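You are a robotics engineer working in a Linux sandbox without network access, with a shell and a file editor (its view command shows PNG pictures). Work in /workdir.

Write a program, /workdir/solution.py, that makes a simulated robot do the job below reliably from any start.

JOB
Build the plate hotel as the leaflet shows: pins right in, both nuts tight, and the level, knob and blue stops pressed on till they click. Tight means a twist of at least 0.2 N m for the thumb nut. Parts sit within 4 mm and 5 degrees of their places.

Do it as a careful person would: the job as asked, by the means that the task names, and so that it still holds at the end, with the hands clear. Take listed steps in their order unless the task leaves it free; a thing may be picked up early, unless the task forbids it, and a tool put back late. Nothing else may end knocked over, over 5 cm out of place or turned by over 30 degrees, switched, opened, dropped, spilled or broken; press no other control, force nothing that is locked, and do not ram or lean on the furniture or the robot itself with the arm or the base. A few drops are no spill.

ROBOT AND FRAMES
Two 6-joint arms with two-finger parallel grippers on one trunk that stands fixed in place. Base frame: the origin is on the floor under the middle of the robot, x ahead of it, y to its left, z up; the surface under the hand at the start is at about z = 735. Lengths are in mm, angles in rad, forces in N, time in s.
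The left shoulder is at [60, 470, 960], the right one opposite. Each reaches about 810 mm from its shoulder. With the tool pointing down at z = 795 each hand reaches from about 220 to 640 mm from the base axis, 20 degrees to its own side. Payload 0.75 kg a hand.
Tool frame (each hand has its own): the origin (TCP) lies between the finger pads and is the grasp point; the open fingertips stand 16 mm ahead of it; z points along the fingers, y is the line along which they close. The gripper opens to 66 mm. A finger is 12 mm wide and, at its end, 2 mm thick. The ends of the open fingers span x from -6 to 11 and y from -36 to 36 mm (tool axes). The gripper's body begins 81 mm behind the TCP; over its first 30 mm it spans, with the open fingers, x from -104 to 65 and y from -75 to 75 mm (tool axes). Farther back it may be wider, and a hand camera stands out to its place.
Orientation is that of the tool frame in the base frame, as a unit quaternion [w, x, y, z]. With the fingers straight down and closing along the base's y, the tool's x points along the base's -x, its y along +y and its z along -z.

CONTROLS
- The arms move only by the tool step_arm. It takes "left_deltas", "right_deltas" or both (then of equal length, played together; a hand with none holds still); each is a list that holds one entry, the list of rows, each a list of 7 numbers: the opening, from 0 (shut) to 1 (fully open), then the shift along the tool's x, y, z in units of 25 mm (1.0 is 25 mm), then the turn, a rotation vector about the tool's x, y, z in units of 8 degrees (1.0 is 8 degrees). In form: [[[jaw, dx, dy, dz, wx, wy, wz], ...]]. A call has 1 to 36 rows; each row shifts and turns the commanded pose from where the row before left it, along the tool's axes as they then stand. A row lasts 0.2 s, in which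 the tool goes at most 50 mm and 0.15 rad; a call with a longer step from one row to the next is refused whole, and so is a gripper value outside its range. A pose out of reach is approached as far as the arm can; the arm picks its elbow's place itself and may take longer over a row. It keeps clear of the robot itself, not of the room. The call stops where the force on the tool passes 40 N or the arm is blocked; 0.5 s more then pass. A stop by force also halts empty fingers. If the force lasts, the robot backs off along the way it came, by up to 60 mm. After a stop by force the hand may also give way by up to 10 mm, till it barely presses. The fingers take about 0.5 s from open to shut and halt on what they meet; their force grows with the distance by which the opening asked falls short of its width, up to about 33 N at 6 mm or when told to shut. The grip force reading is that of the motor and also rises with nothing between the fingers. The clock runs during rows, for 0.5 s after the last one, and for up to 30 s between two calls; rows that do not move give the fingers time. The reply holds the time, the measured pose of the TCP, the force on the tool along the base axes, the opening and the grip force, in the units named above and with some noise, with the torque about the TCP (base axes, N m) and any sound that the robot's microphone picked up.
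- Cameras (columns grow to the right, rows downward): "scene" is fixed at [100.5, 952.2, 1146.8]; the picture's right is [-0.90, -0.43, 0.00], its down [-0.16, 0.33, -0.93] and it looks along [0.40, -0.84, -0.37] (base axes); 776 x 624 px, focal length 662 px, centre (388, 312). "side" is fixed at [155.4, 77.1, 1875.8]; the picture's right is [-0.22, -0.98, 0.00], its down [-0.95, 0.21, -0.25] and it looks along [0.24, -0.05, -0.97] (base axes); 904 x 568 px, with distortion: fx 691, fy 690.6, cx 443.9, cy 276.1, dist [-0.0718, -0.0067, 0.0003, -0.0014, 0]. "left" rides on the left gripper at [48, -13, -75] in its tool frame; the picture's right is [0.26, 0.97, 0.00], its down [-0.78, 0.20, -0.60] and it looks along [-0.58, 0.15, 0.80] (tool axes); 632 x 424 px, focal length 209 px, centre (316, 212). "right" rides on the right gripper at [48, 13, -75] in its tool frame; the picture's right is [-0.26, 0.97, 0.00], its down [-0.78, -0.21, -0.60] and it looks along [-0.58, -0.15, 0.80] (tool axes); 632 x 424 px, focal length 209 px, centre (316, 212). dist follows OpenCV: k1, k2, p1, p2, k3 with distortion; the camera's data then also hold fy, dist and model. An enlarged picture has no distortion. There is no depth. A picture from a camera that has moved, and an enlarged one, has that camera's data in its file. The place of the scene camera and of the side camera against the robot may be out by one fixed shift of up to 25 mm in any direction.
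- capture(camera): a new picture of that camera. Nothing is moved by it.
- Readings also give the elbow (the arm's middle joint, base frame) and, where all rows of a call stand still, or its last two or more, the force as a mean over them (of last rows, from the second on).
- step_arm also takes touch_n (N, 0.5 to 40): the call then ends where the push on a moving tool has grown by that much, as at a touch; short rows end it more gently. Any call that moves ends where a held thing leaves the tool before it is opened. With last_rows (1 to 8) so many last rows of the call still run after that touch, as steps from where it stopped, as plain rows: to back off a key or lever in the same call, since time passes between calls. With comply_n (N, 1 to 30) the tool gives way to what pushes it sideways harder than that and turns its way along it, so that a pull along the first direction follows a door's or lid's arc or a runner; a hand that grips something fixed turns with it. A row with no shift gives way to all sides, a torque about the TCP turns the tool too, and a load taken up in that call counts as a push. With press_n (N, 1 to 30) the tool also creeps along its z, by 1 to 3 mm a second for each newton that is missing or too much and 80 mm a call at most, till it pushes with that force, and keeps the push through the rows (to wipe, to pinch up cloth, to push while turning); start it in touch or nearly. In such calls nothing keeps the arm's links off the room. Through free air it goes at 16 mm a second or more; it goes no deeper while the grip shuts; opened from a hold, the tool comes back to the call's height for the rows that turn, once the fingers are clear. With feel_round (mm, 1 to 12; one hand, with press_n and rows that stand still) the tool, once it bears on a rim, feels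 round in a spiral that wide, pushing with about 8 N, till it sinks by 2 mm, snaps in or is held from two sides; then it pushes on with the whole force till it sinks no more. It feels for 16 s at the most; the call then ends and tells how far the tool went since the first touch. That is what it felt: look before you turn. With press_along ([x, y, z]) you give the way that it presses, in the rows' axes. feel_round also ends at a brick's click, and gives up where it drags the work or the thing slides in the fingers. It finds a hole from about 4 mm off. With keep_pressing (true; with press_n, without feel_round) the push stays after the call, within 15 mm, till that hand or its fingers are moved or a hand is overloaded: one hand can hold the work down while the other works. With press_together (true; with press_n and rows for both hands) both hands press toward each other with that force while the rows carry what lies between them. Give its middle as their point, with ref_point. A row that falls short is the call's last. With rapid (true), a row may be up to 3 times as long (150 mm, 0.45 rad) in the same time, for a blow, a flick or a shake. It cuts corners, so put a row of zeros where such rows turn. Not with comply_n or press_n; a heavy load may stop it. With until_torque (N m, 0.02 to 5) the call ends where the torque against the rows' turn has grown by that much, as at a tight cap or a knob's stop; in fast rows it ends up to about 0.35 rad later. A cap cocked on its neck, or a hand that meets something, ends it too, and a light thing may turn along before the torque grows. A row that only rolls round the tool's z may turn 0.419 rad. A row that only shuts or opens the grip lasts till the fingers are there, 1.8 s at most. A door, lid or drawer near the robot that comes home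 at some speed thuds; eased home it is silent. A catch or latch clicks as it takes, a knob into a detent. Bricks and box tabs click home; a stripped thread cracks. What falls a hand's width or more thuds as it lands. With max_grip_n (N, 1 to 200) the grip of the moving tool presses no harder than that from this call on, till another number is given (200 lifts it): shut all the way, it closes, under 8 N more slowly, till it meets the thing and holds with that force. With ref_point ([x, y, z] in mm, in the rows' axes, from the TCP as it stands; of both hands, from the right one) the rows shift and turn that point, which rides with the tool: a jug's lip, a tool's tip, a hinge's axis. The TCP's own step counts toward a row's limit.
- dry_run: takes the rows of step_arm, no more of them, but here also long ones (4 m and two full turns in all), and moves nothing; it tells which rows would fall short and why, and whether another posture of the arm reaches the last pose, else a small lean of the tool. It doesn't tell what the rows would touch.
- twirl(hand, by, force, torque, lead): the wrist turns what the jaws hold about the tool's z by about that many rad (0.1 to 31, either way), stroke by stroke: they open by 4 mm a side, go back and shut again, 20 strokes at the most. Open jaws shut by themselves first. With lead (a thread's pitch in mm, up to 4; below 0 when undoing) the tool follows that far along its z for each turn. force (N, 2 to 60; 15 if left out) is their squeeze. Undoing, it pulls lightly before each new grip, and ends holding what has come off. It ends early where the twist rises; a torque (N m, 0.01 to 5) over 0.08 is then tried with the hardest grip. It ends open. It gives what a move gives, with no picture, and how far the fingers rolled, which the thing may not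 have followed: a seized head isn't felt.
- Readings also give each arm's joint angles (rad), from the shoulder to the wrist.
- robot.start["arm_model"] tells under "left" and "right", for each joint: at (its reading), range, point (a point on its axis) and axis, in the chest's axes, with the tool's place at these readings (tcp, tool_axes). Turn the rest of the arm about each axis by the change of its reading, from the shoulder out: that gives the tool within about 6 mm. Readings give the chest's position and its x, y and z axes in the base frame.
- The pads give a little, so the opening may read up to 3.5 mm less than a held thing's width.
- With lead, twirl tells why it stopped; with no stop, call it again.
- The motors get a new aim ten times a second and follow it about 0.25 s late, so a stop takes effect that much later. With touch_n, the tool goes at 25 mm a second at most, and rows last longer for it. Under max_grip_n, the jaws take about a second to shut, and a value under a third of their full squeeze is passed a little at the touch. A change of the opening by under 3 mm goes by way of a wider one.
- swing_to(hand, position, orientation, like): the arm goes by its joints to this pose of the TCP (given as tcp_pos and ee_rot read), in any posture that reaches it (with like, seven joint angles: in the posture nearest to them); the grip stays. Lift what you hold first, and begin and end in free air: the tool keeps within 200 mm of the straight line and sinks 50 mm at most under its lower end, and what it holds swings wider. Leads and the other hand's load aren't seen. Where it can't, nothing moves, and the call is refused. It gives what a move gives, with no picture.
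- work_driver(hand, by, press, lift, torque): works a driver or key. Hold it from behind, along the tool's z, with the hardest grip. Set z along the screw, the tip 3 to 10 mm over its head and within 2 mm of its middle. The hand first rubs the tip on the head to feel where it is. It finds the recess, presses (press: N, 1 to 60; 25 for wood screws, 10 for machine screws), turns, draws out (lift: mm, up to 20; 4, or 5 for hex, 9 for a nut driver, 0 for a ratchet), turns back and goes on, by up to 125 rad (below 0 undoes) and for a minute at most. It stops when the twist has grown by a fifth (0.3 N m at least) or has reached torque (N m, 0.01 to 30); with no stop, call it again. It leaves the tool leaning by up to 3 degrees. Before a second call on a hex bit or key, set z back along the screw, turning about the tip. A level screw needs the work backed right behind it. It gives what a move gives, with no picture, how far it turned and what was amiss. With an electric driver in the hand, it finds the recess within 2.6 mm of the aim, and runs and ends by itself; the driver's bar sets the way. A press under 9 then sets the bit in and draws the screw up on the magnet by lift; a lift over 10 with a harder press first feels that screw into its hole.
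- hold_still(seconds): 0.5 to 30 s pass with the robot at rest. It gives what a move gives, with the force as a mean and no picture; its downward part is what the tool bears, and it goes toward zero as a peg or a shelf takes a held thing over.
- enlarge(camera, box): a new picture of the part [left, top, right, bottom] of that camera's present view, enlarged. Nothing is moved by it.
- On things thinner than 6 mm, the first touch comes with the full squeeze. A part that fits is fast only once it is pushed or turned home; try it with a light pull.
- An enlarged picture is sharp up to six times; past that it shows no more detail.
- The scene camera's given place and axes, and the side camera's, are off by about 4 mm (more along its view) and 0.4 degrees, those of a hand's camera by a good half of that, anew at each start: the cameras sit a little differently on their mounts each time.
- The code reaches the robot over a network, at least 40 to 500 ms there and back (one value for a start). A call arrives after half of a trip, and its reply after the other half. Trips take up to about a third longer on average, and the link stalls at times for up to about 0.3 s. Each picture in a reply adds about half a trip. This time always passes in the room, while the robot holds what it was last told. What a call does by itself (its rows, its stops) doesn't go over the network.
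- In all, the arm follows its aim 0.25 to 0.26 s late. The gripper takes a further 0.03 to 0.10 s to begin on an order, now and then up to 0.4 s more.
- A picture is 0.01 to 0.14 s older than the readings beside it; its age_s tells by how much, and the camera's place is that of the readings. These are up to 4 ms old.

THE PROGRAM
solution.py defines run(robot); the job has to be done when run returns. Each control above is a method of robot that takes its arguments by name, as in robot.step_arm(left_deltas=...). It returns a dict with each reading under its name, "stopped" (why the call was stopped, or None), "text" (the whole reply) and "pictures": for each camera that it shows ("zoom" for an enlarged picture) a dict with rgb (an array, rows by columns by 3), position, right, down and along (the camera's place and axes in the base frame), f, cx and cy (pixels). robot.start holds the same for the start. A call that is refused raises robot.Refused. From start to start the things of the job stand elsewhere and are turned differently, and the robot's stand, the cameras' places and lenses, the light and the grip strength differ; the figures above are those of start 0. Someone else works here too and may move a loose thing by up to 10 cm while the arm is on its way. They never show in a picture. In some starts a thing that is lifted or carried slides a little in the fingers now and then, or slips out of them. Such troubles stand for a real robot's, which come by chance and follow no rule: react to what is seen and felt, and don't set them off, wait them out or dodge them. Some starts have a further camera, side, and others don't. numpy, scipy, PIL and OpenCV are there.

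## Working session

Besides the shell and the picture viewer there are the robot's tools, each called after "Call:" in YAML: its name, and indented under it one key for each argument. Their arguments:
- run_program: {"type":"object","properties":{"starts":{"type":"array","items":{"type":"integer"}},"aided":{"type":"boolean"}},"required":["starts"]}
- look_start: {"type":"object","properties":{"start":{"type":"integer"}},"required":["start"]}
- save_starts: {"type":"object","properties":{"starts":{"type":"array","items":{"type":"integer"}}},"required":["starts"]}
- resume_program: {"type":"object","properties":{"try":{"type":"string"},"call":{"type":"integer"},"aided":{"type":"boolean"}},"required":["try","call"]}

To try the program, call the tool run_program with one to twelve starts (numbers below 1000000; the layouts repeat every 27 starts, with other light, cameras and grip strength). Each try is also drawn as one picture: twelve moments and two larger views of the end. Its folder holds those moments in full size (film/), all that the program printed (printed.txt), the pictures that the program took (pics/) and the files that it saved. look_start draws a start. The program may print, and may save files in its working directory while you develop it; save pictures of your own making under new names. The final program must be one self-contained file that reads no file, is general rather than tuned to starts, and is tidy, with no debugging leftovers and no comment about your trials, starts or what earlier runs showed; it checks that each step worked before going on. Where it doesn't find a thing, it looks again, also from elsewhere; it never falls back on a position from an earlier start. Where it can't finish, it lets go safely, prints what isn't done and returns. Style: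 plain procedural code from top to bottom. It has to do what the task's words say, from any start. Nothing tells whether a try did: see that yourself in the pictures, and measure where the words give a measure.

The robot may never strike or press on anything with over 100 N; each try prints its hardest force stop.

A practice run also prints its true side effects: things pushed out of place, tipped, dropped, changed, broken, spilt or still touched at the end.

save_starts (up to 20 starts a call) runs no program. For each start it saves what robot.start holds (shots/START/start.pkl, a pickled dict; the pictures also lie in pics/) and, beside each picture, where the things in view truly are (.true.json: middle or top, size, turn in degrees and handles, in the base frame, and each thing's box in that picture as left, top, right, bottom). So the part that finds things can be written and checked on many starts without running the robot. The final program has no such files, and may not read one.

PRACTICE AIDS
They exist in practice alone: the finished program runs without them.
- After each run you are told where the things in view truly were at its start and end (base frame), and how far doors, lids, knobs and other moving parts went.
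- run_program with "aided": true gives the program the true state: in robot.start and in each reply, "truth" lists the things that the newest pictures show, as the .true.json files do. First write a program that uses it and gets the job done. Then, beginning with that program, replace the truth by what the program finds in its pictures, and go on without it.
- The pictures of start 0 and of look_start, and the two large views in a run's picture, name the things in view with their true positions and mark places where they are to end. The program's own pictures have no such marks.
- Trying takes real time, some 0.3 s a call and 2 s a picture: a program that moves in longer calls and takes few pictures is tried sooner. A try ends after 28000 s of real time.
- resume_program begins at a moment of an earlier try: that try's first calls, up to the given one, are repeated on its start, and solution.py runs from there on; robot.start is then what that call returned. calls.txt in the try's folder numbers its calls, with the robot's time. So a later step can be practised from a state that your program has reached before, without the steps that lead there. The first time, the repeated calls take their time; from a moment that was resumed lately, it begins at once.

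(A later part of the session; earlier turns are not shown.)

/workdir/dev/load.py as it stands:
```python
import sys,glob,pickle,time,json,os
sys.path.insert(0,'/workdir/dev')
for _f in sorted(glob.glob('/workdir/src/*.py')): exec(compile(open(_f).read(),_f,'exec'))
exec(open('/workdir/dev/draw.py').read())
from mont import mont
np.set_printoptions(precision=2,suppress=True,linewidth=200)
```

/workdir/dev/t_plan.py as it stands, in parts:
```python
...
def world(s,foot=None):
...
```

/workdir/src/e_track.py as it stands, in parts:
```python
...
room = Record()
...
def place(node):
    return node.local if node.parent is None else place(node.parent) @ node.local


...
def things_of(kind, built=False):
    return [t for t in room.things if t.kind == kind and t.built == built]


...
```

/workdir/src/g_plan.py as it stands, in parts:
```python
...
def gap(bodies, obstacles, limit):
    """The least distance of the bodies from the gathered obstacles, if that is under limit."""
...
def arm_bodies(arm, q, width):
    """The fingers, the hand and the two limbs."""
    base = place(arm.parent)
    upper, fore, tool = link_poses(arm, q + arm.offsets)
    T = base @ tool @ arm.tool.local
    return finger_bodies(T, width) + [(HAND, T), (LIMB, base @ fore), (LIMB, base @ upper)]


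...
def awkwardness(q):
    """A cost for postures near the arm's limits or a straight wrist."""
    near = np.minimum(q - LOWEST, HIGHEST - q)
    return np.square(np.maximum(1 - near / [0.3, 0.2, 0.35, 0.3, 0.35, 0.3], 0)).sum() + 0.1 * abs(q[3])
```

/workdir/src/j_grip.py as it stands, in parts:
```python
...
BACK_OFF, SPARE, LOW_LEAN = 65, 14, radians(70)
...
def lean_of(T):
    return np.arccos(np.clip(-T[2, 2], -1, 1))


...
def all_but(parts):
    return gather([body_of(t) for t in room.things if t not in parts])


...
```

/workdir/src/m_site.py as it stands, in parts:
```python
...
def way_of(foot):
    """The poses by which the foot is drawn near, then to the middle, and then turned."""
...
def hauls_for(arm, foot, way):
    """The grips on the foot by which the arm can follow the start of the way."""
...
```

```bash
cd /workdir; cat src/k_work.py src/l_nut.py; cat dev/harness.py
```

```text
# ---------------------------------------------------------------- keeping track of things that stray

def look_over(arm, points, margin):
    """The camera's whole view and, if the points fill little of it, an enlargement of them."""
    part = frame_round(arm, points, margin)
    return [shoot(arm)] + ([] if part is None else [shoot(arm, part)])


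def play_of(thing):
    """The covariance by which the thing may stray without being noticed."""
    if thing.parent is None:
        return spread_at(upright_frame(thing), [1.5, 1.5, 0.05, 0.001, 0.001, 0.015])
    if any(thing.parent is arm.tool for arm in room.arms):
        return spread_at(inv(thing.local) @ shift(PAD), [1.5, 0.1, 1.5, 0.006, 0.06, 0.006])
    return spread_at(shift(leading_end(thing.kind)), [0.4, 0.4, 0.6, 0.015, 0.015, 0.015])


def follow_up(arm, pictures, thing, least=0.6):
    """Observes a thing that may have strayed, and takes it to have strayed no more than it must."""
    before, fits = room.cov, []
    for scale in (0.08, 1, 3.5):
        room.cov = before.copy()
        for loose in [t for t in room.things if rides_on(thing, t) and t is not thing] + [thing]:
            loosen(loose, play_of(loose) * scale ** 2)
        fit = fit_thing(arm, pictures, thing, thorough=scale > 1)
        if fit.count < 12 and scale < 1:
            room.cov = before
            return None
        if fit.match >= least and fit.surprise < 25:
            fits.append((fit, room.cov))
    for fit, room.cov in fits:
        if fit.score > 0.95 * max(other.score for other, _ in fits):
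            correct(fit.H, fit.S, fit.change, fit.cov)
            return True
    room.cov = before
    return False


def look_at(arm, thing, margin=12):
    """Whether the thing shows about where it is believed to be; None if that is out of sight."""
    return follow_up(arm, look_over(arm, apply(place(thing), skin_of(thing.shape)), margin), thing)


def look_again(arm, thing):
    """Looks for a thing that has just been missed: where it was, then on the table round that."""
    middle = centre_of(thing)
    for distance, leans in (200, (0, 15, 30, 45)), (330, (0, 15, 30)), (260, (30, 45)):
        if go_and_view(arm, middle, distance, leans):
            if thing in room.things and look_at(arm, thing):
                return True
            if not thing.built and thing in room.things:
                lose(thing)
            if thing in room.missing and find_in_view(arm, shoot_clear_half(arm), thing, (*middle[:2], 170)):
                return True
    if thing in room.things:
        lose(thing)
    return False


# ---------------------------------------------------------------- taking a part

def steer(arm, goal, point=PAD, tolerance=0.7, tries=3):
    """Brings the tool to the goal, till this point of it is within the tolerance."""
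    for _ in range(tries):
        if norm(apply(goal, point) - apply(place(arm.tool), point)) > tolerance and not glide(arm, goal):
            return False
    return True


def holds(arm, width):
    return max(width - 5, 1.2) < arm.width < width + 4


def reach_for(arm, thing, grip, width, approach):
    """Comes by these joint angles and shuts the fingers on the thing. Backs away if that fails."""
    arm.jaw = min(width + SPARE, OPEN)
    if not travel(arm, approach):
        return False
    if not look_at(arm, thing):
        look_again(arm, thing)
        return False
    goal = place(thing) @ grip
    if glide(arm, goal @ shift(0, 0, -12), 14) and steer(arm, goal, PAD, 1.2):
        set_jaw(arm, 0)
        if holds(arm, width):
            return True
    let_go(arm, width)
    return False


def let_go(arm, width):
    """Opens the fingers, leaves what they held where it is and backs away."""
    set_jaw(arm, min(width + SPARE - 2, OPEN))
    return any(glide(arm, place(arm.tool) @ shift(0, 0, -distance)) for distance in (50, 30))


def grasp(plan, approach):
    """Grips the part where it is; the fingers centre and square it between them."""
    arm, part, grip = plan.arm, plan.part, plan.pick.symmetry @ plan.grip
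    park(other_arm(arm))
    if not reach_for(arm, part, grip, plan.width, approach):
        return False
    if part.shape is TARGET_IN_HOLDER:
        add_thing("holder", None, place(part))
        part.shape = KINDS["target"].shape
    hand_over(part, arm.tool)
    part.built = False
    pads = inv(part.local) @ shift(PAD)
    loosen(part, spread_at(pads, [0.3, 2.5, 0.3, 0.04, 0.01, 0.06]))
    measure(part, arm.tool, inv(grip), spread_at(pads, [30, 0.15, 30, 0.006, 1, 0.006]))
    return True


def take(plan):
    if not grasp(plan, plan.pick.path[1]):
        return False
    glide(plan.arm, shift(0, 0, 45) @ place(plan.arm.tool))
    if not look_at(plan.arm, plan.part, 8):
        set_jaw(plan.arm, 0, 3)
    return True


# ---------------------------------------------------------------- fitting a part

SNAP_FITS = "knob", "stop", "level"


def tool_at(plan, offset):
    """The tool's pose that holds the part at this offset from its seat."""
    return seat_pose(plan.seat) @ shift(offset) @ plan.put.symmetry @ inv(plan.part.local @ plan.pick.symmetry)


def offset_of(plan):
    """Where the part's leading end is, from where it belongs."""
    tip = leading_end(plan.part.kind)
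    return apply(inv(seat_pose(plan.seat)) @ place(plan.part), tip) - tip


def still_out(plan):
    return -offset_of(plan) @ plan.seat.way


def way_in_hand(plan):
    return (inv(place(plan.arm.tool)) @ seat_pose(plan.seat))[:3, :3] @ plan.seat.way


def has_snapped():
    return max(room.heard.rfind("snap"), room.heard.rfind("click")) > room.heard.rfind("pop")


def has_entered(plan):
    inside = still_out(plan) < plan.seat.depth - 3 and norm(np.cross(offset_of(plan), plan.seat.way)) < 6
    return inside or (plan.seat.kind in SNAP_FITS and has_snapped())


def is_home(plan):
    home = seat_pose(plan.seat) @ plan.put.symmetry @ inv(plan.pick.symmetry)
    tilt = turn_vector(inv(home) @ place(plan.part)) * (1 - np.abs(plan.seat.way) * (len(KINDS[plan.seat.kind].turns) > 2))
    return norm(offset_of(plan)) < 4 and still_out(plan) < 2.5 and norm(tilt) < radians(6)


def look_at_fit(plan):
    """Looks at the part's leading end and at the mouth of its seat. False if either isn't there."""
    arm, part, seat = plan.arm, plan.part, plan.seat
    tip = leading_end(part.kind)
    points = [apply(place(part), tip), apply(seat_pose(seat), tip - seat.depth * seat.way)]
    pictures = look_over(arm, points, np.clip(norm(part.shape.hi - part.shape.lo) / 1.5, 22, 34))
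    return False not in [follow_up(arm, pictures, thing) for thing in (part, seat.parent)]


def search_pattern(way):
    """Offsets across the way, from the middle outward."""
    a, b = [axis for axis in np.eye(3) if axis @ way == 0]
    rings = (0, 2), (1.2, 5), (2.3, 5)
    return [r * (a * cos(2.4 * k + r) + b * sin(2.4 * k + r)) for r, count in rings for k in range(count)]


def sink_to_mouth(plan, aside):
    """Brings the part just short of the mouth in short steps, so that no joint turns back."""
    seat, corrections = plan.seat, 0
    for _ in range(6):
        above = still_out(plan) - seat.depth
        corrections += above < 4.5
        if corrections > 2 or (corrections and norm(np.cross(offset_of(plan) - aside, seat.way)) < 0.7):
            break
        height = min(above - 0.3, max(3.5, 0.55 * above))
        glide(plan.arm, tool_at(plan, aside - seat.way * (seat.depth + height)))


def enter(plan, aside, feel):
    """Tries to bring the part's leading end into the mouth of its seat, if need be by feel."""
    arm, seat = plan.arm, plan.seat
    glide(arm, tool_at(plan, aside - seat.way * (seat.depth + 11)))
    look_at_fit(plan)
    sink_to_mouth(plan, aside)
    if holds(arm, plan.width):
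        bear_on(arm, line_to(arm, tool_at(plan, aside - seat.way * (seat.depth - 7)), 2.5) or [arm.q])
        if not has_entered(plan):
            relax(arm)
            if feel:
                command(arm, [arm.aim], press_n=4, feel_round=4, press_along=way_in_hand(plan).tolist())
                stand_easy(arm)
        look_at_fit(plan)


def push_home(plan):
    """Slides the entered part to the end of its way and presses it there, a snap fit till it clicks."""
    arm, seat = plan.arm, plan.seat
    snaps = seat.kind in SNAP_FITS
    bear_on(arm, line_to(arm, tool_at(plan, seat.way * 2), 5) or [arm.q])
    for newtons in (8, 13, 18, 23, 27) if snaps else (seat.force,):
        if not (snaps and has_snapped()):
            force = way_in_hand(plan) * newtons
            press(arm, np.r_[force, np.cross(PAD, force)])
    relax(arm)
    look_at_fit(plan)
    return has_snapped() if snaps else is_home(plan)


def insert(plan):
    """Brings the held part home from the stage, or from where it already is in its seat."""
    room.heard = ""
    for count, aside in enumerate(search_pattern(plan.seat.way)):
        if count or not has_entered(plan):
            enter(plan, aside, count % 2 and len(KINDS[plan.seat.kind].turns) == 24)
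        if not holds(plan.arm, plan.width):
            return False
        if has_entered(plan) and push_home(plan):
            return True
    for offset in -plan.seat.way * (plan.seat.depth + 8), plan.seat.stage:
        glide(plan.arm, tool_at(plan, offset))
    return False


def carry(plan):
    """Takes the held part to the stage of its seat."""
    for _ in range(3):
        stage = joints_for(plan.arm, tool_at(plan, plan.seat.stage))
        if holds(plan.arm, plan.width) and stage is not None and travel(plan.arm, stage):
            return holds(plan.arm, plan.width)
    return False


def release(plan):
    """Leaves the part in its seat, and looks whether it stays there."""
    arm, part, seat = plan.arm, plan.part, plan.seat
    hand_over(part, seat.parent)
    part.built, part.plan = seat.parent is not None, plan
    home = seat.local @ plan.put.symmetry @ inv(plan.pick.symmetry)
    if part.built:
        loosen(part, play_of(part))
        measure(part, seat.parent, home, play_of(part))
    else:
        set_on_table(part, shift(*part.local[:2, 3] - home[:2, 3], 0) @ home, 3)
    let_go(arm, plan.width)
    if not look_at(arm, part):
        look_again(arm, part)


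def set_down(plan):
    """Lowers the held part onto its spot on the table."""
    arm, way = plan.arm, plan.seat.way
    look_at(arm, plan.part, 8)
    steer(arm, tool_at(plan, -4 * way))
    bear_on(arm, line_to(arm, tool_at(plan, 3 * way), 3) or [arm.q])
    relax(arm)
    release(plan)


def give_up(plan):
    """Gets rid of a part that did not go in: puts it on the table, or looks where it has fallen."""
    arm, part = plan.arm, plan.part
    if holds(arm, plan.width):
        room.letdowns += [plan.pick.poses[0], plan.put.poses[0]]
        held = Record(**{**vars(plan), "grip": inv(part.local @ plan.pick.symmetry), "total": 0})
        obstacles = gather(surroundings(arm))
        for down in filter(None, (with_put(held, spot, obstacles, 3) for spot in free_spots(part))):
            if carry(down):
                return set_down(down)
            if not holds(arm, plan.width):
                break
    hand_over(part, None)
    part.local[2, 3] = TABLE
    lose(part)
    let_go(arm, plan.width)
    look_again(arm, part)


def move_part(plan):
    """Takes a part to its seat, or to a spot on the table."""
    if not take(plan):
        room.letdowns.append(plan.pick.poses[0])
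    elif not carry(plan):
        give_up(plan)
    elif plan.seat.parent is None:
        set_down(plan)
    elif (look_at_fit(plan) or look_at_fit(plan)) and insert(plan):
        release(plan)
    else:
        give_up(plan)


def press_in_again(part):
    """Grips a part that is in its seat and pushes it home once more."""
    plan = part.plan
    approach = joints_for(plan.arm, place(part) @ plan.pick.symmetry @ plan.grip @ shift(0, 0, -50))
    if approach is not None and grasp(plan, approach):
        (release if insert(plan) else give_up)(plan)
# ---------------------------------------------------------------- screwing a nut down
# The hand cannot reach the studs from straight above. It leans, and swings round the stud in strokes.

NUT_DOWN, NUT_WIDTH, PITCH, TIGHT = 195.2, 26, 1.0, 0.27


def stroke_for(arm, stud, grip, obstacles):
    """The longest run of clockwise turns of this grip about the stud that the arm can swing through."""
    best, run, last = [], [], None
    for angle in -np.arange(80) * radians(7.5):
        q = joints_for(arm, stud @ pose(rot_z(angle)) @ grip)
        if q is not None:
            bodies = arm_bodies(arm, q, NUT_WIDTH + SPARE)
            if awkwardness(q) > 0.9 or gap(bodies[2:4], obstacles, 12) < 12 or gap(bodies[:2], obstacles, 1) < 1:
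                q = None
        if q is None or (run and np.abs(q - last).max() > 0.3):
            run = []
        if q is not None:
            run, last = run + [angle], q
        best = max(best, run[:20], key=len)
    return best


def plan_stroke(nut):
    """The arm, the grip and the turns that give the longest stroke."""
    stud = place(nut.parent) @ shift(0, 0, NUT_DOWN)
    obstacles = all_but([nut])
    return max((Record(arm=arm, grip=grip, turns=stroke_for(arm, stud, grip, obstacles))
                for arm in room.arms for grip, _ in grips_of("nut") if lean_of(grip) < radians(48)),
               key=lambda stroke: len(stroke.turns) - lean_of(stroke.grip))


def swing(stroke, nut, turns, lower=0):
    """The joint angles for these turns of the grip about the stud; the last step is slowed."""
    stud = place(nut.parent) @ shift(0, 0, nut.local[2, 3] - lower)
    turns = [*turns[:-1], *np.interp([0.55, 0.85, 1], [0, 1], turns[-2:])]
    path = [joints_for(stroke.arm, stud @ pose(rot_z(angle)) @ stroke.grip) for angle in turns]
    return [q for q in path if q is not None] or [stroke.arm.q]


def height_of_nut(arm, nut):
    """Looks at the nut. Returns how far it stands above the tie bar, or None if it is not on the stud."""
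    pictures = look_over(arm, [centre_of(nut)], 35)
    loosen(nut, np.diag([0, 0, 0.4, 0, 0, 0]))
    seen = [follow_up(arm, pictures, thing) for thing in (things_of("bar", True)[0], nut.parent, nut)]
    return nut.local[2, 3] - NUT_DOWN if seen[2] else None


def screw_down(nut):
    """Turns the nut till it sits on the bar and twice in a row resists with the tight torque."""
    stroke = plan_stroke(nut)
    arm, turns, stalls, height = stroke.arm, stroke.turns, 0, None
    park(other_arm(arm))
    arm.jaw = NUT_WIDTH + SPARE
    if len(turns) < 5 or not (travel(arm, swing(stroke, nut, turns[1::-1], -22)[-1])):
        return False
    height_of_nut(arm, nut)
    glide(arm, true_pose(arm, swing(stroke, nut, turns[1::-1])[-1]))
    for count in range(int(16 * pi / PITCH / (turns[0] - turns[-1])) + 15):
        if count % 5 == 0 or stalls or height is None:
            height = height_of_nut(arm, nut)
        steer(arm, true_pose(arm, swing(stroke, nut, turns[1::-1])[-1]), PAD, 2.5, 2)
        set_jaw(arm, 0)
        before, gripped = place(arm.tool), holds(arm, NUT_WIDTH)
        steps = np.arange(turns[0], turns[-1], -0.04)[1:25] if stalls else turns[1:]
        free = not gripped or bear_on(arm, swing(stroke, nut, steps, 1.5), until_torque=TIGHT)
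        turned = norm(turn_vector(inv(before) @ place(arm.tool)))
        nut.local[2, 3] = max(NUT_DOWN, nut.local[2, 3] - PITCH * turned / (2 * pi))
        stalls = 0 if free else stalls + 1
        set_jaw(arm, NUT_WIDTH + SPARE)
        if not gripped or (stalls > 1 and height is not None and height < 1.8) or stalls > 5:
            break
        back = [angle for angle in turns[::-1] if turns[0] - angle < turned - 0.05]
        follow(arm, swing(stroke, nut, [turns[0] - turned] + back + turns[:1] * (not back)))
    glide(arm, place(arm.tool) @ shift(0, 0, -40))
    nut.tight = gripped and 1 < stalls <= 5
# ================= development harness
import pickle as _pk, time as _time, os as _os, re as _re, sys as _sys
np.set_printoptions(precision=2,suppress=True,linewidth=250)
class _Bot:
    def __init__(s,r,n=0): s.r=r;s.n=n;s.start=r.start;s.Refused=r.Refused;s.t=0;s.last=None
    def __getattr__(s,k):
        f=getattr(s.r,k)
        def g(**kw):
            o=f(**kw);s.n+=1;s.t=o.get('clock',s.t)
            if k not in('capture','enlarge'):
                s.last=o
                extra=[l for l in o['text'].split('\n') if l.strip() and not _re.match(r'(clock|left_|right_|chest|(left|right) joints allow)',l)]
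                if o.get('stopped') or extra: LOG('   reply',[e.replace('; the commanded pose is now the measured one','')[:90] for e in extra] or o.get('stopped'))
            return o
        return g
_logf=None;_depth=[0];_ims=[]
def LOG(*a):
    global _logf
    if _logf is None: _logf=open('log.txt','a')
    print(f'[{room.robot.n} {room.robot.t:.0f}]',' '*_depth[0],*a,file=_logf,flush=True)
def CK(tag=''):
    d={k:v for k,v in vars(room).items() if k!='robot'}
    _pk.dump(d,open(f'ck_{room.robot.n}.pkl','wb'));LOG('CHECKPOINT',room.robot.n,tag)
def _wrap(name,pre=None,post=None):
    f=globals().get(name)
    if f is None: return
    def g(*a,**k):
        c=pre(*a,**k) if pre else None
        _depth[0]+=1
        try: r=f(*a,**k)
        finally: _depth[0]-=1
        if post: post(r,c,*a,**k)
        return r
    globals()[name]=g
def _draw(arm,p,things):
    im=(255*(p.rgb/255.)**0.75).astype(np.uint8).copy();c=place(arm.camera)
    for t in things:
        T=inv(c)@place(t);S=edges_in_view([p],[(t.shape,np.eye(4))],T,blockers_for(arm,t,c),7)
        if len(S):
            w=edge_equations([p],S,T,1)[2]
            for u,ww in zip(project(p,apply(T,S[:,:3])),w): cv2.circle(im,(int(u[0]*8),int(u[1]*8)),7,(0,255,0) if ww>0.4 else (255,0,0),-1,cv2.LINE_AA,3)
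    return im
_seen={}
def _post_fu(r,c,arm,pictures,thing,*a,**k):
    Z=inv(c)@relative(thing,arm.camera)[0];m=middle_of(thing.shape)
    f=_lastfits[-3:]
    LOG('see',thing.kind,r,'moved',(place(thing)[:3,:3]@(apply(Z,m)-m)).round(1),round(np.degrees(norm(turn_vector(Z))),1),'n',f[0].count,' '.join(f'{x.match:.2f}/{x.score:.0f}/{x.surprise:.0f}' for x in f));_lastfits.clear()
    n=room.robot.n
    if _seen.get('n')!=n: _seen.update(n=n,things=[])
    _seen['things'].append(thing)
    if thing.kind in DUMP:
        _os.makedirs('obs',exist_ok=True);p=pictures[-1]
        _pk.dump((cv2.imencode('.png',p.rgb)[1],p.f,p.centre,relative(thing,arm.camera)[0],[(next((k for k in KINDS if KINDS[k].shape is s),-1 if s is FINGERS[-1] else 1 if s is FINGERS[1] else None),T,m) for s,T,m in blockers_for(arm,thing,place(arm.camera))],r),open(f'obs/{thing.kind}_{n:04d}.pkl','wb'))
    if OVERLAYS:
        _os.makedirs('ov',exist_ok=True)
        cv2.imwrite(f'ov/{n:04d}.jpg',np.hstack([_draw(arm,p,_seen['things']) for p in pictures])[...,::-1],[1,88])
_lastfits=[]
def _showplan(plan):
    f=lambda o:f"lean {np.degrees(lean_of(o.poses[0])):.0f} az {np.degrees(np.arctan2(o.poses[0][1,2],o.poses[0][0,2])):.0f} cam {'low' if o.poses[0][2,0]<0 else 'top'} c {o.cost:.1f}+{o.total-o.cost:.1f}"
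    return f"{plan.part.kind}@{centre_of(plan.part)[:2].round()} {plan.arm.name} -> {seat_pose(plan.seat)[:3,3].round()} | pick {f(plan.pick)} | put {f(plan.put)} | total {plan.total:.1f}"
_cur={}
def _off():
    p=_cur.get('plan')
    return (f'off {offset_of(p).round(1)} rot {np.degrees(turn_vector(inv(seat_pose(p.seat)@p.put.symmetry)@place(p.part)@p.pick.symmetry)).round(1)} w {p.arm.width:.1f} F {np.array(room.robot.last[p.arm.name+"_force"]).round()} Mz {room.robot.last[p.arm.name+"_moment"][2]}' if p and p.part.parent is p.arm.tool and norm(offset_of(p))<100 else '')
def _post_follow(r,c,arm,path):
    a,b=true_pose(arm,path[-1]),place(arm.tool)
    LOG('follow',arm.name[0],'' if r else 'STOPPED',len(path),'miss',(b[:3,3]-a[:3,3]).round(1),_off())
    _pk.dump((arm.name,c,path,arm.q,arm.strain,room.robot.last[arm.name+'_force'],room.robot.last[arm.name+'_moment'],room.robot.t,[t.kind for t in load_of(arm)]),open('moves.pkl','ab'))
def instrument():
    _wrap('fit_thing',None,lambda r,c,*a,**k:_lastfits.append(r))
    _wrap('follow_up',lambda arm,p,t,*a,**k:relative(t,arm.camera)[0],_post_fu)
    _wrap('plan_next',lambda *a:(CK(a[0][0].kind),_time.process_time())[1],lambda r,c,*a:(LOG('PLAN',r and _showplan(r),f'{_time.process_time()-c:.1f}s'),_cur.update(plan=r)))
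    _wrap('move_part',lambda p:(p.seat.parent is None and 'put_aside' in [_sys._getframe(k).f_code.co_name for k in(2,3)] and (CK('aside'),LOG('PLAN ASIDE',_showplan(p))),_cur.update(plan=p)))
    _wrap('haul',lambda f,h:(CK('haul'),LOG('HAUL from',place(f)[:2,3].round(),np.degrees(yaw_of(place(f))).round(),[(x.point[:2].round(),len(x.path)-2,np.degrees(lean_of(x.grip)).round()) for x in h])),lambda r,c,f,h:LOG('HAULED to',place(f)[:2,3].round(),np.degrees(yaw_of(place(f))).round()))
    _wrap('play',None,lambda r,c,m,**k:len(m)>1 and LOG('play',r,[(np.array(room.robot.last[a.name+'_force']).round(),(place(a.tool)[:3,3]-true_pose(a,a.goal)[:3,3]).round(),a.width) for a,_ in m]))
    _wrap('plan_stroke',lambda n:CK('screw'),lambda r,c,n:LOG('STROKE',r.arm.name,len(r.turns),np.degrees(lean_of(r.grip))))
    _wrap('press_in_again',lambda p:(CK('again'),_cur.update(plan=p.plan)))
    _wrap('follow',lambda arm,p:(arm.q,arm.aim-arm.q),_post_follow)
    for n in ('bear_on','press','relax','set_jaw'): _wrap(n,None,lambda r,c,arm,*a,n=n,**k:_sys._getframe(2).f_code.co_name in('follow','relax') or LOG(n,r,f'w {arm.width:.1f}',_off()))
    for n in ('take','grasp','carry','insert','push_home','look_for','look_again','survey','screw_down','height_of_nut','give_up','press_in_again','is_done','release'): _wrap(n,None,lambda r,c,*a,n=n,**k:LOG(n.upper(),r))
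    for n in ('travel','glide'): _wrap(n,None,lambda r,c,*a,n=n,**k:r or LOG(n,'FAILED'))
    _wrap('study',None,lambda r,c,*a:LOG('study missing',[t.kind for t in room.missing]))
_s0=steps;UPTO=99
def steps():
    for k,s in enumerate(_s0()):
        if k>=UPTO: return
        yield s
_run0=run
def run(robot):
    import traceback
    instrument();bot=_Bot(robot)
    try:
        if RESUME:
            vars(room).update(_pk.load(open(RESUME,'rb')));bot.n=int(_re.findall(r'ck_(\d+)',RESUME)[0]);room.robot=bot
            for a in room.arms:
                if not hasattr(a,'goal'):
                    sg,bd=sag_and_band(a.q);a.strain=np.clip((a.lead-np.array([0, -15.5, -7, 0, 0, 0]) / 1e3)/a.band,-1,1);a.goal=a.q;a.aim=a.q+sg+bd*a.strain
            for t in room.things+room.missing:
                t.shape=TARGET_IN_HOLDER if t.kind=='target' and len(t.shape.corners)>1 else KINDS[t.kind].shape
            q0=[a.q for a in room.arms];take_reply(robot.start)
            for a,q in zip(room.arms,q0):
                if np.abs(a.q-q).max()>0.012: LOG('RESUME DIFFERS',a.name,a.q-q);stand_easy(a)
            EXPERIMENT()
        else:
            room.robot=bot;_run0(bot)
    except SystemExit: pass
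    except Exception: print(traceback.format_exc()[-900:])
    CK('end');print('calls',bot.n,'t',round(bot.t),'built',sum(t.built for t in room.things))
EXPERIMENT=lambda:build()
DUMP=();RESUME=None;OVERLAYS=True
```

```bash
cd /workdir; cat dev/t_plan.py dev/allplan.sh dev/mk.sh dev/build.py dev/lg.sh dev/plan_pic.py; timeout 500 python dev/t_plan.py 1 11 2>&1 | tail -30
```

```text
exec(open('dev/t_find.py').read().split("if __name__")[0]);exec(open('dev/plan_pic.py').read())
PARK=np.array([-0.25, -0.6, 1.9, 0, 1.3, 0])
def world(s,foot=None):
    st=pickle.load(open(f'shots/{s}/start.pkl','rb'));set_up(Record(start=st))
    for a in room.arms: set_joints(a,PARK)
    for t in truths(s):
        k=names[t['name']];c=t['centre'];R=rot_z(radians(t['yaw']))
        m=[u for u in room.missing if u.kind==k]
        if not m: continue
        T=pose(R,(c[0],c[1],TABLE))@KINDS[k].rest;m[0].local=T
        m[0].local=shift(*(np.array(c)-centre_of(m[0]))[:2],0)@T
        room.missing.remove(m[0]);room.things.append(m[0])
    extra=pickle.load(open('data/extra.pkl','rb')).get(int(s)%27)
    if extra is None:
        y=0
        extra=[('leaflet',pose(rot_z(-pi/2),(690,290,TABLE))@KINDS['leaflet'].rest)]
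        for k,p in(('knob',(560,400)),('level',(560,480)),('stop',(660,-250)),('stop',(640,-340)),('stop',(600,250)),('stop',(600,200))):
            for d in np.random.RandomState(1).normal(0,30,(50,2)):
                T=shift(*(p+d),TABLE)
                if gap([(KINDS[k].shape,T)],gather([body_of(t) for t in room.things]+[(KINDS[a].shape,b) for a,b in extra]),35)>=35: extra.append((k,T));break
    for k,T in extra:
        m=[u for u in room.missing if u.kind==k]
        if m and all(norm(T[:2,3]-place(t)[:2,3])>20 for t in things_of(k)): m[0].local=T;room.missing.remove(m[0]);room.things.append(m[0])
    if foot is not None: things_of('foot')[0].local=foot
    mark_bench()
def show(plan):
    a=plan.arm;f=lambda o:f"lean {np.degrees(lean_of(o.poses[0])):.0f} az {np.degrees(np.arctan2(o.poses[0][1,2],o.poses[0][0,2])):.0f} cam {'low' if o.poses[0][2,0]<0 else 'top'} c {o.cost:.1f}+{o.total-o.cost:.1f}"
    return f"{plan.part.kind} w{plan.width} {a.name} | pick {f(plan.pick)} | put {f(plan.put)} | total {plan.total:.1f}"
log=[];ims=[];VERB=0
def press_in_again(p): pass
def look_for(k): return True
def is_done(p): return True
def move_part(plan):
    part,seat=plan.part,plan.seat
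    if VERB: print(seat_pose(seat)[:3,3].round(),show(plan))
    if seat.parent is None: log.append(part.kind[:4]+'>')
    if plan.total>4: log.append(f'{part.kind}:{plan.total:.1f}')
    assert part in room.things;part.parent,part.local,part.built,part.shape=seat.parent,seat.local,seat.parent is not None,KINDS[part.kind].shape
def haul(foot,hands):
    n=min(len(h.path) for h in hands)-2;foot.local=way_of(foot)[n-1];log.append(f'haul{n}/{norm(hands[0].point-hands[1].point):.0f}')
def sim(s,foot=None):
    world(s,foot);F=things_of('foot')[0];log.clear();t=time.process_time();head=f'{s} {place(F)[:2,3].round()} {np.degrees(yaw_of(place(F))):.0f}'
    if not make_room(F): log.append('ROOM FAIL')
    log.append('|');ims.append(plan_pic(s))
    for name,seats in steps():
        if not fill(seats):
            for seat in [x for x in seats if not part_in(x)]:
                k=seat.kind
                if things_of(k):
                    part=things_of(k)[0];log.append(f'{k}:FAIL@{centre_of(part)[:2].round()},{np.degrees(yaw_of(place(part))):.0f}')
                    part.parent,part.local,part.built=seat.parent,seat.local,True
                else: log.append(k+':none')
    print(head,' '.join(log),f'{time.process_time()-t:.0f}s',flush=True)
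if __name__=='__main__':
    VERB=int(sys.argv[1])
    for s in sys.argv[2:]: sim(s)
    mont(ims,f'v/p{sys.argv[2]}.png',cols=2,w=675)
cd /workdir
export OMP_NUM_THREADS=1
timeout 560 python dev/t_plan.py 0 $1 > /tmp/p1.txt 2>&1 &
timeout 560 python dev/t_plan.py 0 $2 > /tmp/p2.txt 2>&1; wait; cat /tmp/p1.txt /tmp/p2.txt
#!/bin/bash
# usage: dev/mk.sh [checkpoint.pkl] [extra python text]
cd /workdir
echo "RESUME=$( [ -n "$1" ] && echo "'/workdir/runs/$1'" || echo None )" > /tmp/cfg.py
echo "$2" >> /tmp/cfg.py
python dev/build.py dev/harness.py /tmp/cfg.py
import sys,glob
def source(): return '\n\n\n'.join(open(f).read().strip('\n') for f in sorted(glob.glob('/workdir/src/*.py')))+'\n'
if __name__=='__main__':
    s=source()
    for f in sys.argv[1:]: s+='\n\n'+open(f).read()
    open('/workdir/solution.py','w').write(s);compile(s,'solution.py','exec');print(len(s.split('\n')),'lines')
#!/bin/bash
cut -c1-210 /workdir/runs/$1*/log.txt | grep -v "follow . *[0-9]* miss \[[^]]*\] *$" | grep -v -e LOOK_FOR -e set_jaw -e "study missing"
def plan_pic(title='',extra=(),s=0.45):
    W,H=int(1500*s),int(900*s);im=np.full((H,W,3),235,np.uint8)
    px=lambda P:np.c_[(750-P[:,1])*s,(950-P[:,0])*s].astype(np.int32)
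    for y in(-470,470): cv2.circle(im,tuple(int(v) for v in px(np.array([[60,y]]))[0]),int(606*s),(200,200,120),1)
    col=dict(foot=(255,255,255),knob=(220,0,0),level=(0,200,0),stop=(0,0,255),pin=(230,180,0),nest=(170,170,220),leaflet=(200,180,150),stand=(150,150,150),upright=(110,110,110),bar=(140,140,100),target=(200,0,200))
    for k,shape,T in [(t.kind,*body_of(t)) for t in sorted(room.things,key=lambda t:(t.kind!='foot',centre_of(t)[2])) if t.kind!='unseen']+list(extra):
        for c in shape.corners:
            h=cv2.convexHull(px(apply(T,c)))
            if k!='ghost': cv2.fillConvexPoly(im,h,col.get(k,(40,40,40)))
            cv2.polylines(im,[h],True,(255,0,0) if k=='ghost' else (60,60,60),1)
    cv2.putText(im,str(title),(5,20),0,0.7,(0,0,0),2)
    return im
[534.   2. 749.] upright w50 right | pick lean 23 az -143 cam low c 0.6+0.0 | put lean 68 az 91 cam top c 0.1+0.0 | total 4.5
[321.  -8. 735.] nest w30 left | pick lean 0 az 0 cam top c 0.0+0.0 | put lean 0 az 0 cam top c 0.0+0.0 | total 0.0
[277. 211. 735.] nest w30 left | pick lean 0 az 0 cam top c 0.0+0.0 | put lean 0 az 0 cam top c 0.0+0.0 | total 0.0
[272.  32. 743.] pin w18.4 left | pick lean 8 az 148 cam top c 0.0+0.7 | put lean 8 az 158 cam top c 0.0+0.0 | total 0.7
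[615. 265. 735.] stop w18 left | pick lean 8 az -33 cam low c 0.0+0.0 | put lean 8 az -25 cam low c 0.0+0.0 | total 0.0
[609. 377. 735.] level w26 left | pick lean 0 az -132 cam top c 0.0+0.0 | put lean 0 az 0 cam top c 0.0+0.0 | total 0.0
[534. -12. 769.] pin w18.4 right | pick lean 45 az 93 cam low c 0.5+0.3 | put lean 45 az 91 cam low c 0.2+0.4 | total 5.8
[487. 150. 735.] nest w30 left | pick lean 0 az 0 cam top c 0.0+0.0 | put lean 0 az 0 cam top c 0.0+0.0 | total 0.0
[361. 271. 735.] nest w30 left | pick lean 0 az 0 cam top c 0.0+0.0 | put lean 0 az 0 cam top c 0.0+0.0 | total 0.0
[ 518. -379.  735.] post w24 right | pick lean 0 az 0 cam top c 0.0+0.0 | put lean 0 az 0 cam top c 0.0+0.0 | total 0.0
[ 534. -286.  735.] stop w18 right | pick lean 0 az -132 cam top c 0.0+0.0 | put lean 0 az 0 cam top c 0.0+0.0 | total 0.0
[447.  77. 735.] nut w26 left | pick lean 23 az -36 cam low c 0.3+0.0 | put lean 23 az 23 cam low c 0.0+0.0 | total 0.4
[534.   2. 951.] nut w26 left | pick lean 38 az 23 cam low c 0.3+0.0 | put lean 38 az -44 cam low c 0.0+0.0 | total 1.1
[ 696. -327.  735.] stop w18 right | pick lean 30 az 14 cam low c 0.2+0.0 | put lean 30 az 17 cam low c 0.0+0.0 | total 0.2
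[ 432. -229.  735.] stop w18 right | pick lean 0 az 0 cam top c 0.0+0.0 | put lean 0 az 0 cam top c 0.0+0.0 | total 0.0
[594.   3. 944.] knob w32 left | pick lean 45 az 45 cam low c 0.5+0.0 | put lean 45 az -44 cam low c 0.7+0.5 | total 1.7
[535. -92. 799.] nest w30 right | pick lean 23 az 88 cam top c 0.2+0.0 | put lean 23 az 91 cam top c 0.1+0.0 | total 0.7
[ 523. -268.  735.] stop w18 right | pick lean 0 az 0 cam top c 0.0+0.0 | put lean 0 az 0 cam top c 0.0+0.0 | total 0.0
[545. 319. 735.] stop w18 left | pick lean 23 az 14 cam low c 0.1+0.0 | put lean 23 az -142 cam low c 0.0+0.0 | total 0.2
[ 527. -413.  735.] post w24 right | pick lean 0 az 0 cam top c 0.0+0.0 | put lean 0 az 0 cam top c 0.0+0.0 | total 0.0
[ 537. -167.  829.] stop w18 right | pick lean 0 az 0 cam top c 0.0+0.0 | put lean 0 az 0 cam top c 0.0+0.4 | total 0.8
[ 657. -165.  829.] stop w18 right | pick lean 30 az 17 cam low c 0.2+0.0 | put lean 30 az 16 cam low c 0.0+0.8 | total 1.3
[535. -92. 869.] nest w30 right | pick lean 30 az -3 cam top c 0.6+0.5 | put lean 30 az 91 cam top c 0.0+0.0 | total 1.5
[414. 156. 735.] stop w18 left | pick lean 0 az 0 cam top c 0.0+0.0 | put lean 0 az 0 cam top c 0.0+0.0 | total 0.0
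[ 657. -165.  899.] stop w18 right | pick lean 45 az 58 cam low c 1.5+0.1 | put lean 45 az 46 cam low c 0.1+0.9 | total 2.8
[377. 174. 735.] stop w18 left | pick lean 8 az -25 cam low c 0.0+0.0 | put lean 8 az -48 cam low c 0.0+0.0 | total 0.0
[ 537. -167.  899.] stop w18 right | pick lean 45 az 72 cam low c 1.4+0.1 | put lean 45 az 91 cam low c 0.1+0.9 | total 2.8
[345. 196. 735.] level w26 left | pick lean 0 az 0 cam top c 0.0+0.0 | put lean 0 az 0 cam top c 0.0+0.0 | total 0.0
[ 461. -135.  749.] level w26 right | pick lean 45 az 74 cam low c 1.6+0.0 | put lean 45 az -14 cam low c 0.1+1.3 | total 3.0
11 [595. -73.] 1 upri> bar> pin> ROOM FAIL | upright:4.5 nest> nest> pin> stop> leve> upright:FAIL@[471. 286.],-2 pin:5.8 nest> nest> pin:FAIL@[272.  32.],-112 post> stop> bar:FAIL@[ 666. -468.],19 nut> stop> stop> nut:FAIL@[ 608. -252.],-131 stop> stop> post> nest:FAIL@[487. 150.],-112 nest:FAIL@[361. 271.],-12 stop> stop> post:FAIL@[ 527. -413.],150 leve> target:FAIL@[ 450. -517.],10 17s
```

View /workdir/v/p11.png

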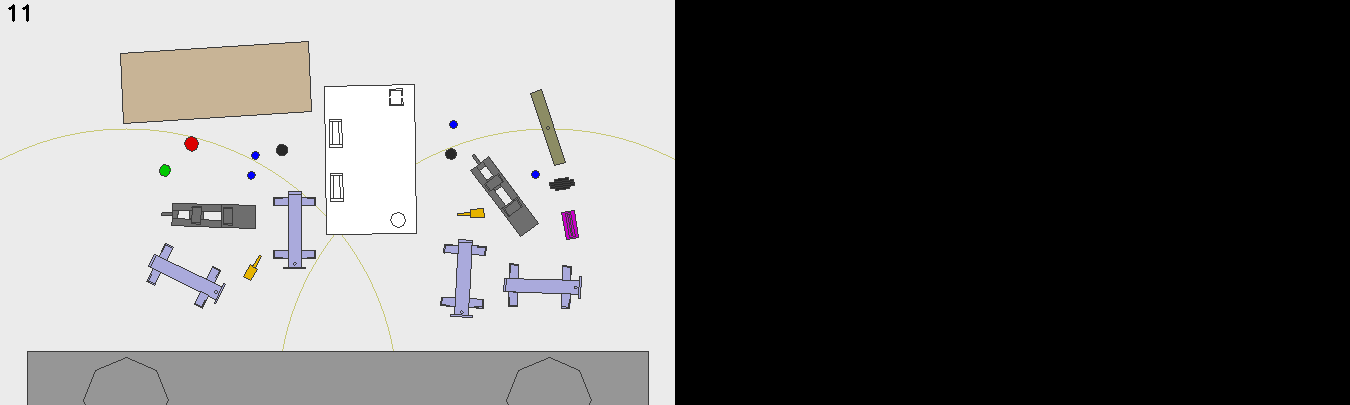

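```bash
cd /workdir; ls shots/11 shots/11/pics; cat > /tmp/h11.py <<'E'
import sys
sys.argv=['x']
exec(open('dev/t_plan.py').read().split("if __name__")[0].replace("split(\"if __name__\")","split('if __'+'name__')")) if False else None
E
head -30 dev/t_find.py
```

```text
shots/11:
pics
start.pkl

shots/11/pics:
000_left.json
000_left.png
000_left.true.json
000_right.json
000_right.png
000_right.true.json
000_scene.json
000_scene.png
000_scene.true.json
000_side.json
000_side.png
000_side.true.json
exec(open('dev/load.py').read())
names={'hotel foot':'foot','slotted upright':'upright','locking pin':'pin','plate nest':'nest','tie bar':'bar','target post':'post','camera target':'target','thumb nut':'nut','plate stop':'stop'}
def load_view(o):
    name,qs,ws,pics=o
    for a,q,w in zip(room.arms,qs,ws): set_joints(a,q);a.width=w
    for p in pics: p.tone=np.log(cv2.GaussianBlur(p.rgb.astype(np.float32), (0, 0), 0.7) + 25)
    return [a for a in room.arms if a.name==name][0],pics
def overlay(arm,p,s=1):
    c=place(arm.camera)
    return draw([p],[([(t.shape,np.eye(4))],inv(c)@place(t),blockers_for(arm,t,c)) for t in room.things if t.kind not in('stand','unseen')],s=s,gamma=1)
def truths(s):
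    T={}
    for f in glob.glob(f'/workdir/shots/{s}/pics/*.true.json'):
        for t in json.load(open(f))['things']:
            if t['name'] in names: T[(t['name'],tuple(t['centre']))]=t
    return list(T.values())
def compare(s):
    T=truths(s);out=[]
    for t in room.things:
        c=[u for u in T if names[u['name']]==t.kind]
        if c:
            u=min(c,key=lambda u:norm(np.array(u['centre'])-centre_of(t)));d=centre_of(t)-u['centre']
            if norm(d)<30: out.append(f"{t.kind[:4]} {d[0]:.0f},{d[1]:.0f},{np.degrees(wrap(yaw_of(place(t))-radians(u['yaw'])))*(len(KINDS[t.kind].turns)<7):.0f}")
            else: out.append(f'{t.kind}@{centre_of(t)[:2].round()}')
    print('  '+' | '.join(out))
if __name__=='__main__':
  for s in sys.argv[2:]:
    st,out=pickle.load(open(f'data/survey{s}.pkl','rb'));set_up(Record(start=st));room.verbose=int(sys.argv[1]);ims=[];t=time.time()
    for k,o in enumerate(out):
        arm,pics=load_view(o);n=len(room.things);study(arm,pics)
```

```bash
cd /workdir; cat > dev/tp.py <<'E'
import sys
exec(open('dev/t_plan.py').read().rsplit("if __name__",1)[0])
E
cat > /tmp/h11.py <<'E'
exec(open('dev/tp.py').read())
world('11');F=things_of('foot')[0]
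way=way_of(F);print(len(way))
for arm in room.arms:
    H=hauls_for(arm,F,way)
    for h in H: 
        T=place(F)@h.grip
        print(arm.name,h.point.round(),len(h.path)-2,'lean',np.degrees(lean_of(T)).round(),'az',np.degrees(np.arctan2(T[1,2],T[0,2])).round(),'camx',T[:3,0].round(1),round(awkwardness(h.path[1]),2), round(min(gap(arm_bodies(arm,q,h.width+SPARE)[:4],all_but([F]),30) for q in h.path)))
E
python /tmp/h11.py
```

```text
27
left [-60.  76.  42.] 12 lean 53.0 az 1.0 camx [0.6 0.  0.8] 0.39 0
left [-60.  76.  42.] 12 lean 53.0 az 1.0 camx [-0.6 -0.  -0.8] 0.38 0
left [-60.  76.  42.] 12 lean 45.0 az 1.0 camx [0.7 0.  0.7] 0.36 0
left [-60.  76.  42.] 12 lean 45.0 az 1.0 camx [-0.7 -0.  -0.7] 0.38 0
left [-60.  76.  42.] 12 lean 38.0 az 1.0 camx [0.8 0.  0.6] 0.57 -1
left [-60.  76.  42.] 12 lean 38.0 az 1.0 camx [-0.8 -0.  -0.6] 0.69 -1
right [-60.  76.  42.] 12 lean 53.0 az 1.0 camx [0.6 0.  0.8] 0.35 0
right [-60.  76.  42.] 12 lean 53.0 az 1.0 camx [-0.6 -0.  -0.8] 0.34 0
right [-60.  76.  42.] 12 lean 45.0 az 1.0 camx [0.7 0.  0.7] 0.33 0
right [-60.  76.  42.] 12 lean 45.0 az 1.0 camx [-0.7 -0.  -0.7] 0.34 0
right [-60.  76.  42.] 12 lean 38.0 az 1.0 camx [0.8 0.  0.6] 0.52 -1
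right [-60.  76.  42.] 12 lean 38.0 az 1.0 camx [-0.8 -0.  -0.6] 0.63 -1
right [-135.  -60.   20.] 12 lean 0.0 az 0.0 camx [ 0. -1.  0.] 0.0 6
right [-135.  -60.   20.] 12 lean 0.0 az 0.0 camx [-0.  1.  0.] 0.0 6
right [-135.  -60.   20.] 12 lean 8.0 az 91.0 camx [ 0.  -1.  -0.1] 0.01 6
right [-135.  -60.   20.] 12 lean 8.0 az 91.0 camx [-0.   1.   0.1] 0.01 6
right [-135.  -60.   20.] 12 lean 15.0 az 91.0 camx [ 0.  -1.  -0.3] 0.03 5
right [-135.  -60.   20.] 12 lean 15.0 az 91.0 camx [-0.   1.   0.3] 0.03 5
right [-135.  -60.   20.] 12 lean 23.0 az 91.0 camx [ 0.  -0.9 -0.4] 0.05 5
right [-135.  -60.   20.] 12 lean 23.0 az 91.0 camx [-0.   0.9  0.4] 0.05 5
right [-135.  -60.   20.] 12 lean 30.0 az 91.0 camx [-0.   0.9  0.5] 0.08 5
right [-135.  -60.   20.] 12 lean 38.0 az 91.0 camx [-0.   0.8  0.6] 0.1 -2
right [-135.  -60.   20.] 12 lean 52.0 az 91.0 camx [-0.   0.6  0.8] 0.14 -15
right [-135.  -60.   20.] 12 lean 22.0 az -89.0 camx [-0.   0.9 -0.4] 0.15 3
right [-135.  -60.   20.] 12 lean 15.0 az -89.0 camx [ 0.  -1.   0.3] 0.02 4
right [-135.  -60.   20.] 12 lean 15.0 az -89.0 camx [-0.   1.  -0.3] 0.02 4
right [-135.  -60.   20.] 12 lean 8.0 az -89.0 camx [ 0.  -1.   0.1] 0.01 5
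right [-135.  -60.   20.] 12 lean 8.0 az -89.0 camx [-0.   1.  -0.1] 0.01 5
right [-135.  -60.   20.] 12 lean 0.0 az 0.0 camx [ 0.7 -0.7  0. ] 0.0 13
right [-135.  -60.   20.] 12 lean 0.0 az 0.0 camx [-0.7  0.7  0. ] 0.0 13
right [-135.  -60.   20.] 12 lean 8.0 az 136.0 camx [ 0.7 -0.7 -0.1] 0.01 14
right [-135.  -60.   20.] 12 lean 8.0 az 136.0 camx [-0.7  0.7  0.1] 0.01 13
right [-135.  -60.   20.] 12 lean 15.0 az 136.0 camx [ 0.7 -0.7 -0.3] 0.03 14
right [-135.  -60.   20.] 12 lean 15.0 az 136.0 camx [-0.7  0.7  0.3] 0.03 13
right [-135.  -60.   20.] 12 lean 23.0 az 136.0 camx [ 0.7 -0.6 -0.4] 0.04 13
right [-135.  -60.   20.] 12 lean 23.0 az 136.0 camx [-0.7  0.6  0.4] 0.04 12
right [-135.  -60.   20.] 12 lean 30.0 az 136.0 camx [-0.6  0.6  0.5] 0.05 10
right [-135.  -60.   20.] 12 lean 38.0 az 136.0 camx [-0.6  0.6  0.6] 0.08 -5
right [-135.  -60.   20.] 12 lean 53.0 az -44.0 camx [ 0.4 -0.4  0.8] 0.14 -14
right [-135.  -60.   20.] 12 lean 38.0 az -44.0 camx [ 0.6 -0.6  0.6] 0.07 -1
right [-135.  -60.   20.] 12 lean 30.0 az -44.0 camx [ 0.6 -0.6  0.5] 0.06 2
right [-135.  -60.   20.] 12 lean 22.0 az -44.0 camx [ 0.7 -0.6  0.4] 0.05 7
right [-135.  -60.   20.] 12 lean 22.0 az -44.0 camx [-0.7  0.6 -0.4] 0.05 12
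right [-135.  -60.   20.] 12 lean 15.0 az -44.0 camx [ 0.7 -0.7  0.3] 0.03 12
right [-135.  -60.   20.] 12 lean 15.0 az -44.0 camx [-0.7  0.7 -0.3] 0.03 13
right [-135.  -60.   20.] 12 lean 8.0 az -44.0 camx [ 0.7 -0.7  0.1] 0.02 12
right [-135.  -60.   20.] 12 lean 8.0 az -44.0 camx [-0.7  0.7 -0.1] 0.02 13
right [-135.  -60.   20.] 12 lean 0.0 az 0.0 camx [1. 0. 0.] 0.0 6
right [-135.  -60.   20.] 12 lean 0.0 az 0.0 camx [-1. -0.  0.] 0.0 6
right [-135.  -60.   20.] 12 lean 8.0 az -179.0 camx [ 1.   0.  -0.1] 0.01 6
right [-135.  -60.   20.] 12 lean 8.0 az -179.0 camx [-1.  -0.   0.1] 0.01 6
right [-135.  -60.   20.] 12 lean 15.0 az -179.0 camx [ 1.   0.  -0.3] 0.02 6
right [-135.  -60.   20.] 12 lean 15.0 az -179.0 camx [-1.  -0.   0.3] 0.03 7
right [-135.  -60.   20.] 12 lean 53.0 az 1.0 camx [0.6 0.  0.8] 0.17 -30
right [-135.  -60.   20.] 12 lean 38.0 az 1.0 camx [0.8 0.  0.6] 0.13 -30
right [-135.  -60.   20.] 12 lean 30.0 az 1.0 camx [0.9 0.  0.5] 0.09 -26
right [-135.  -60.   20.] 12 lean 22.0 az 1.0 camx [0.9 0.  0.4] 0.05 -17
right [-135.  -60.   20.] 12 lean 22.0 az 1.0 camx [-0.9 -0.  -0.4] 0.05 4
right [-135.  -60.   20.] 12 lean 15.0 az 1.0 camx [1.  0.  0.3] 0.03 -2
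right [-135.  -60.   20.] 12 lean 15.0 az 1.0 camx [-1.  -0.  -0.3] 0.03 5
right [-135.  -60.   20.] 12 lean 8.0 az 1.0 camx [1.  0.  0.1] 0.01 5
right [-135.  -60.   20.] 12 lean 8.0 az 1.0 camx [-1.  -0.  -0.1] 0.01 5
right [-135.  -60.   20.] 12 lean 0.0 az 0.0 camx [-0.7 -0.7  0. ] 0.0 5
right [-135.  -60.   20.] 12 lean 8.0 az -134.0 camx [-0.7 -0.7  0.1] 0.0 5
right [-135.  -60.   20.] 6 lean 22.0 az 46.0 camx [-0.6 -0.7 -0.4] 0.22 21
right [-135.  -60.   20.] 12 lean 15.0 az 46.0 camx [-0.7 -0.7 -0.3] 0.01 5
right [-135.  -60.   20.] 12 lean 8.0 az 46.0 camx [-0.7 -0.7 -0.1] 0.0 5
```

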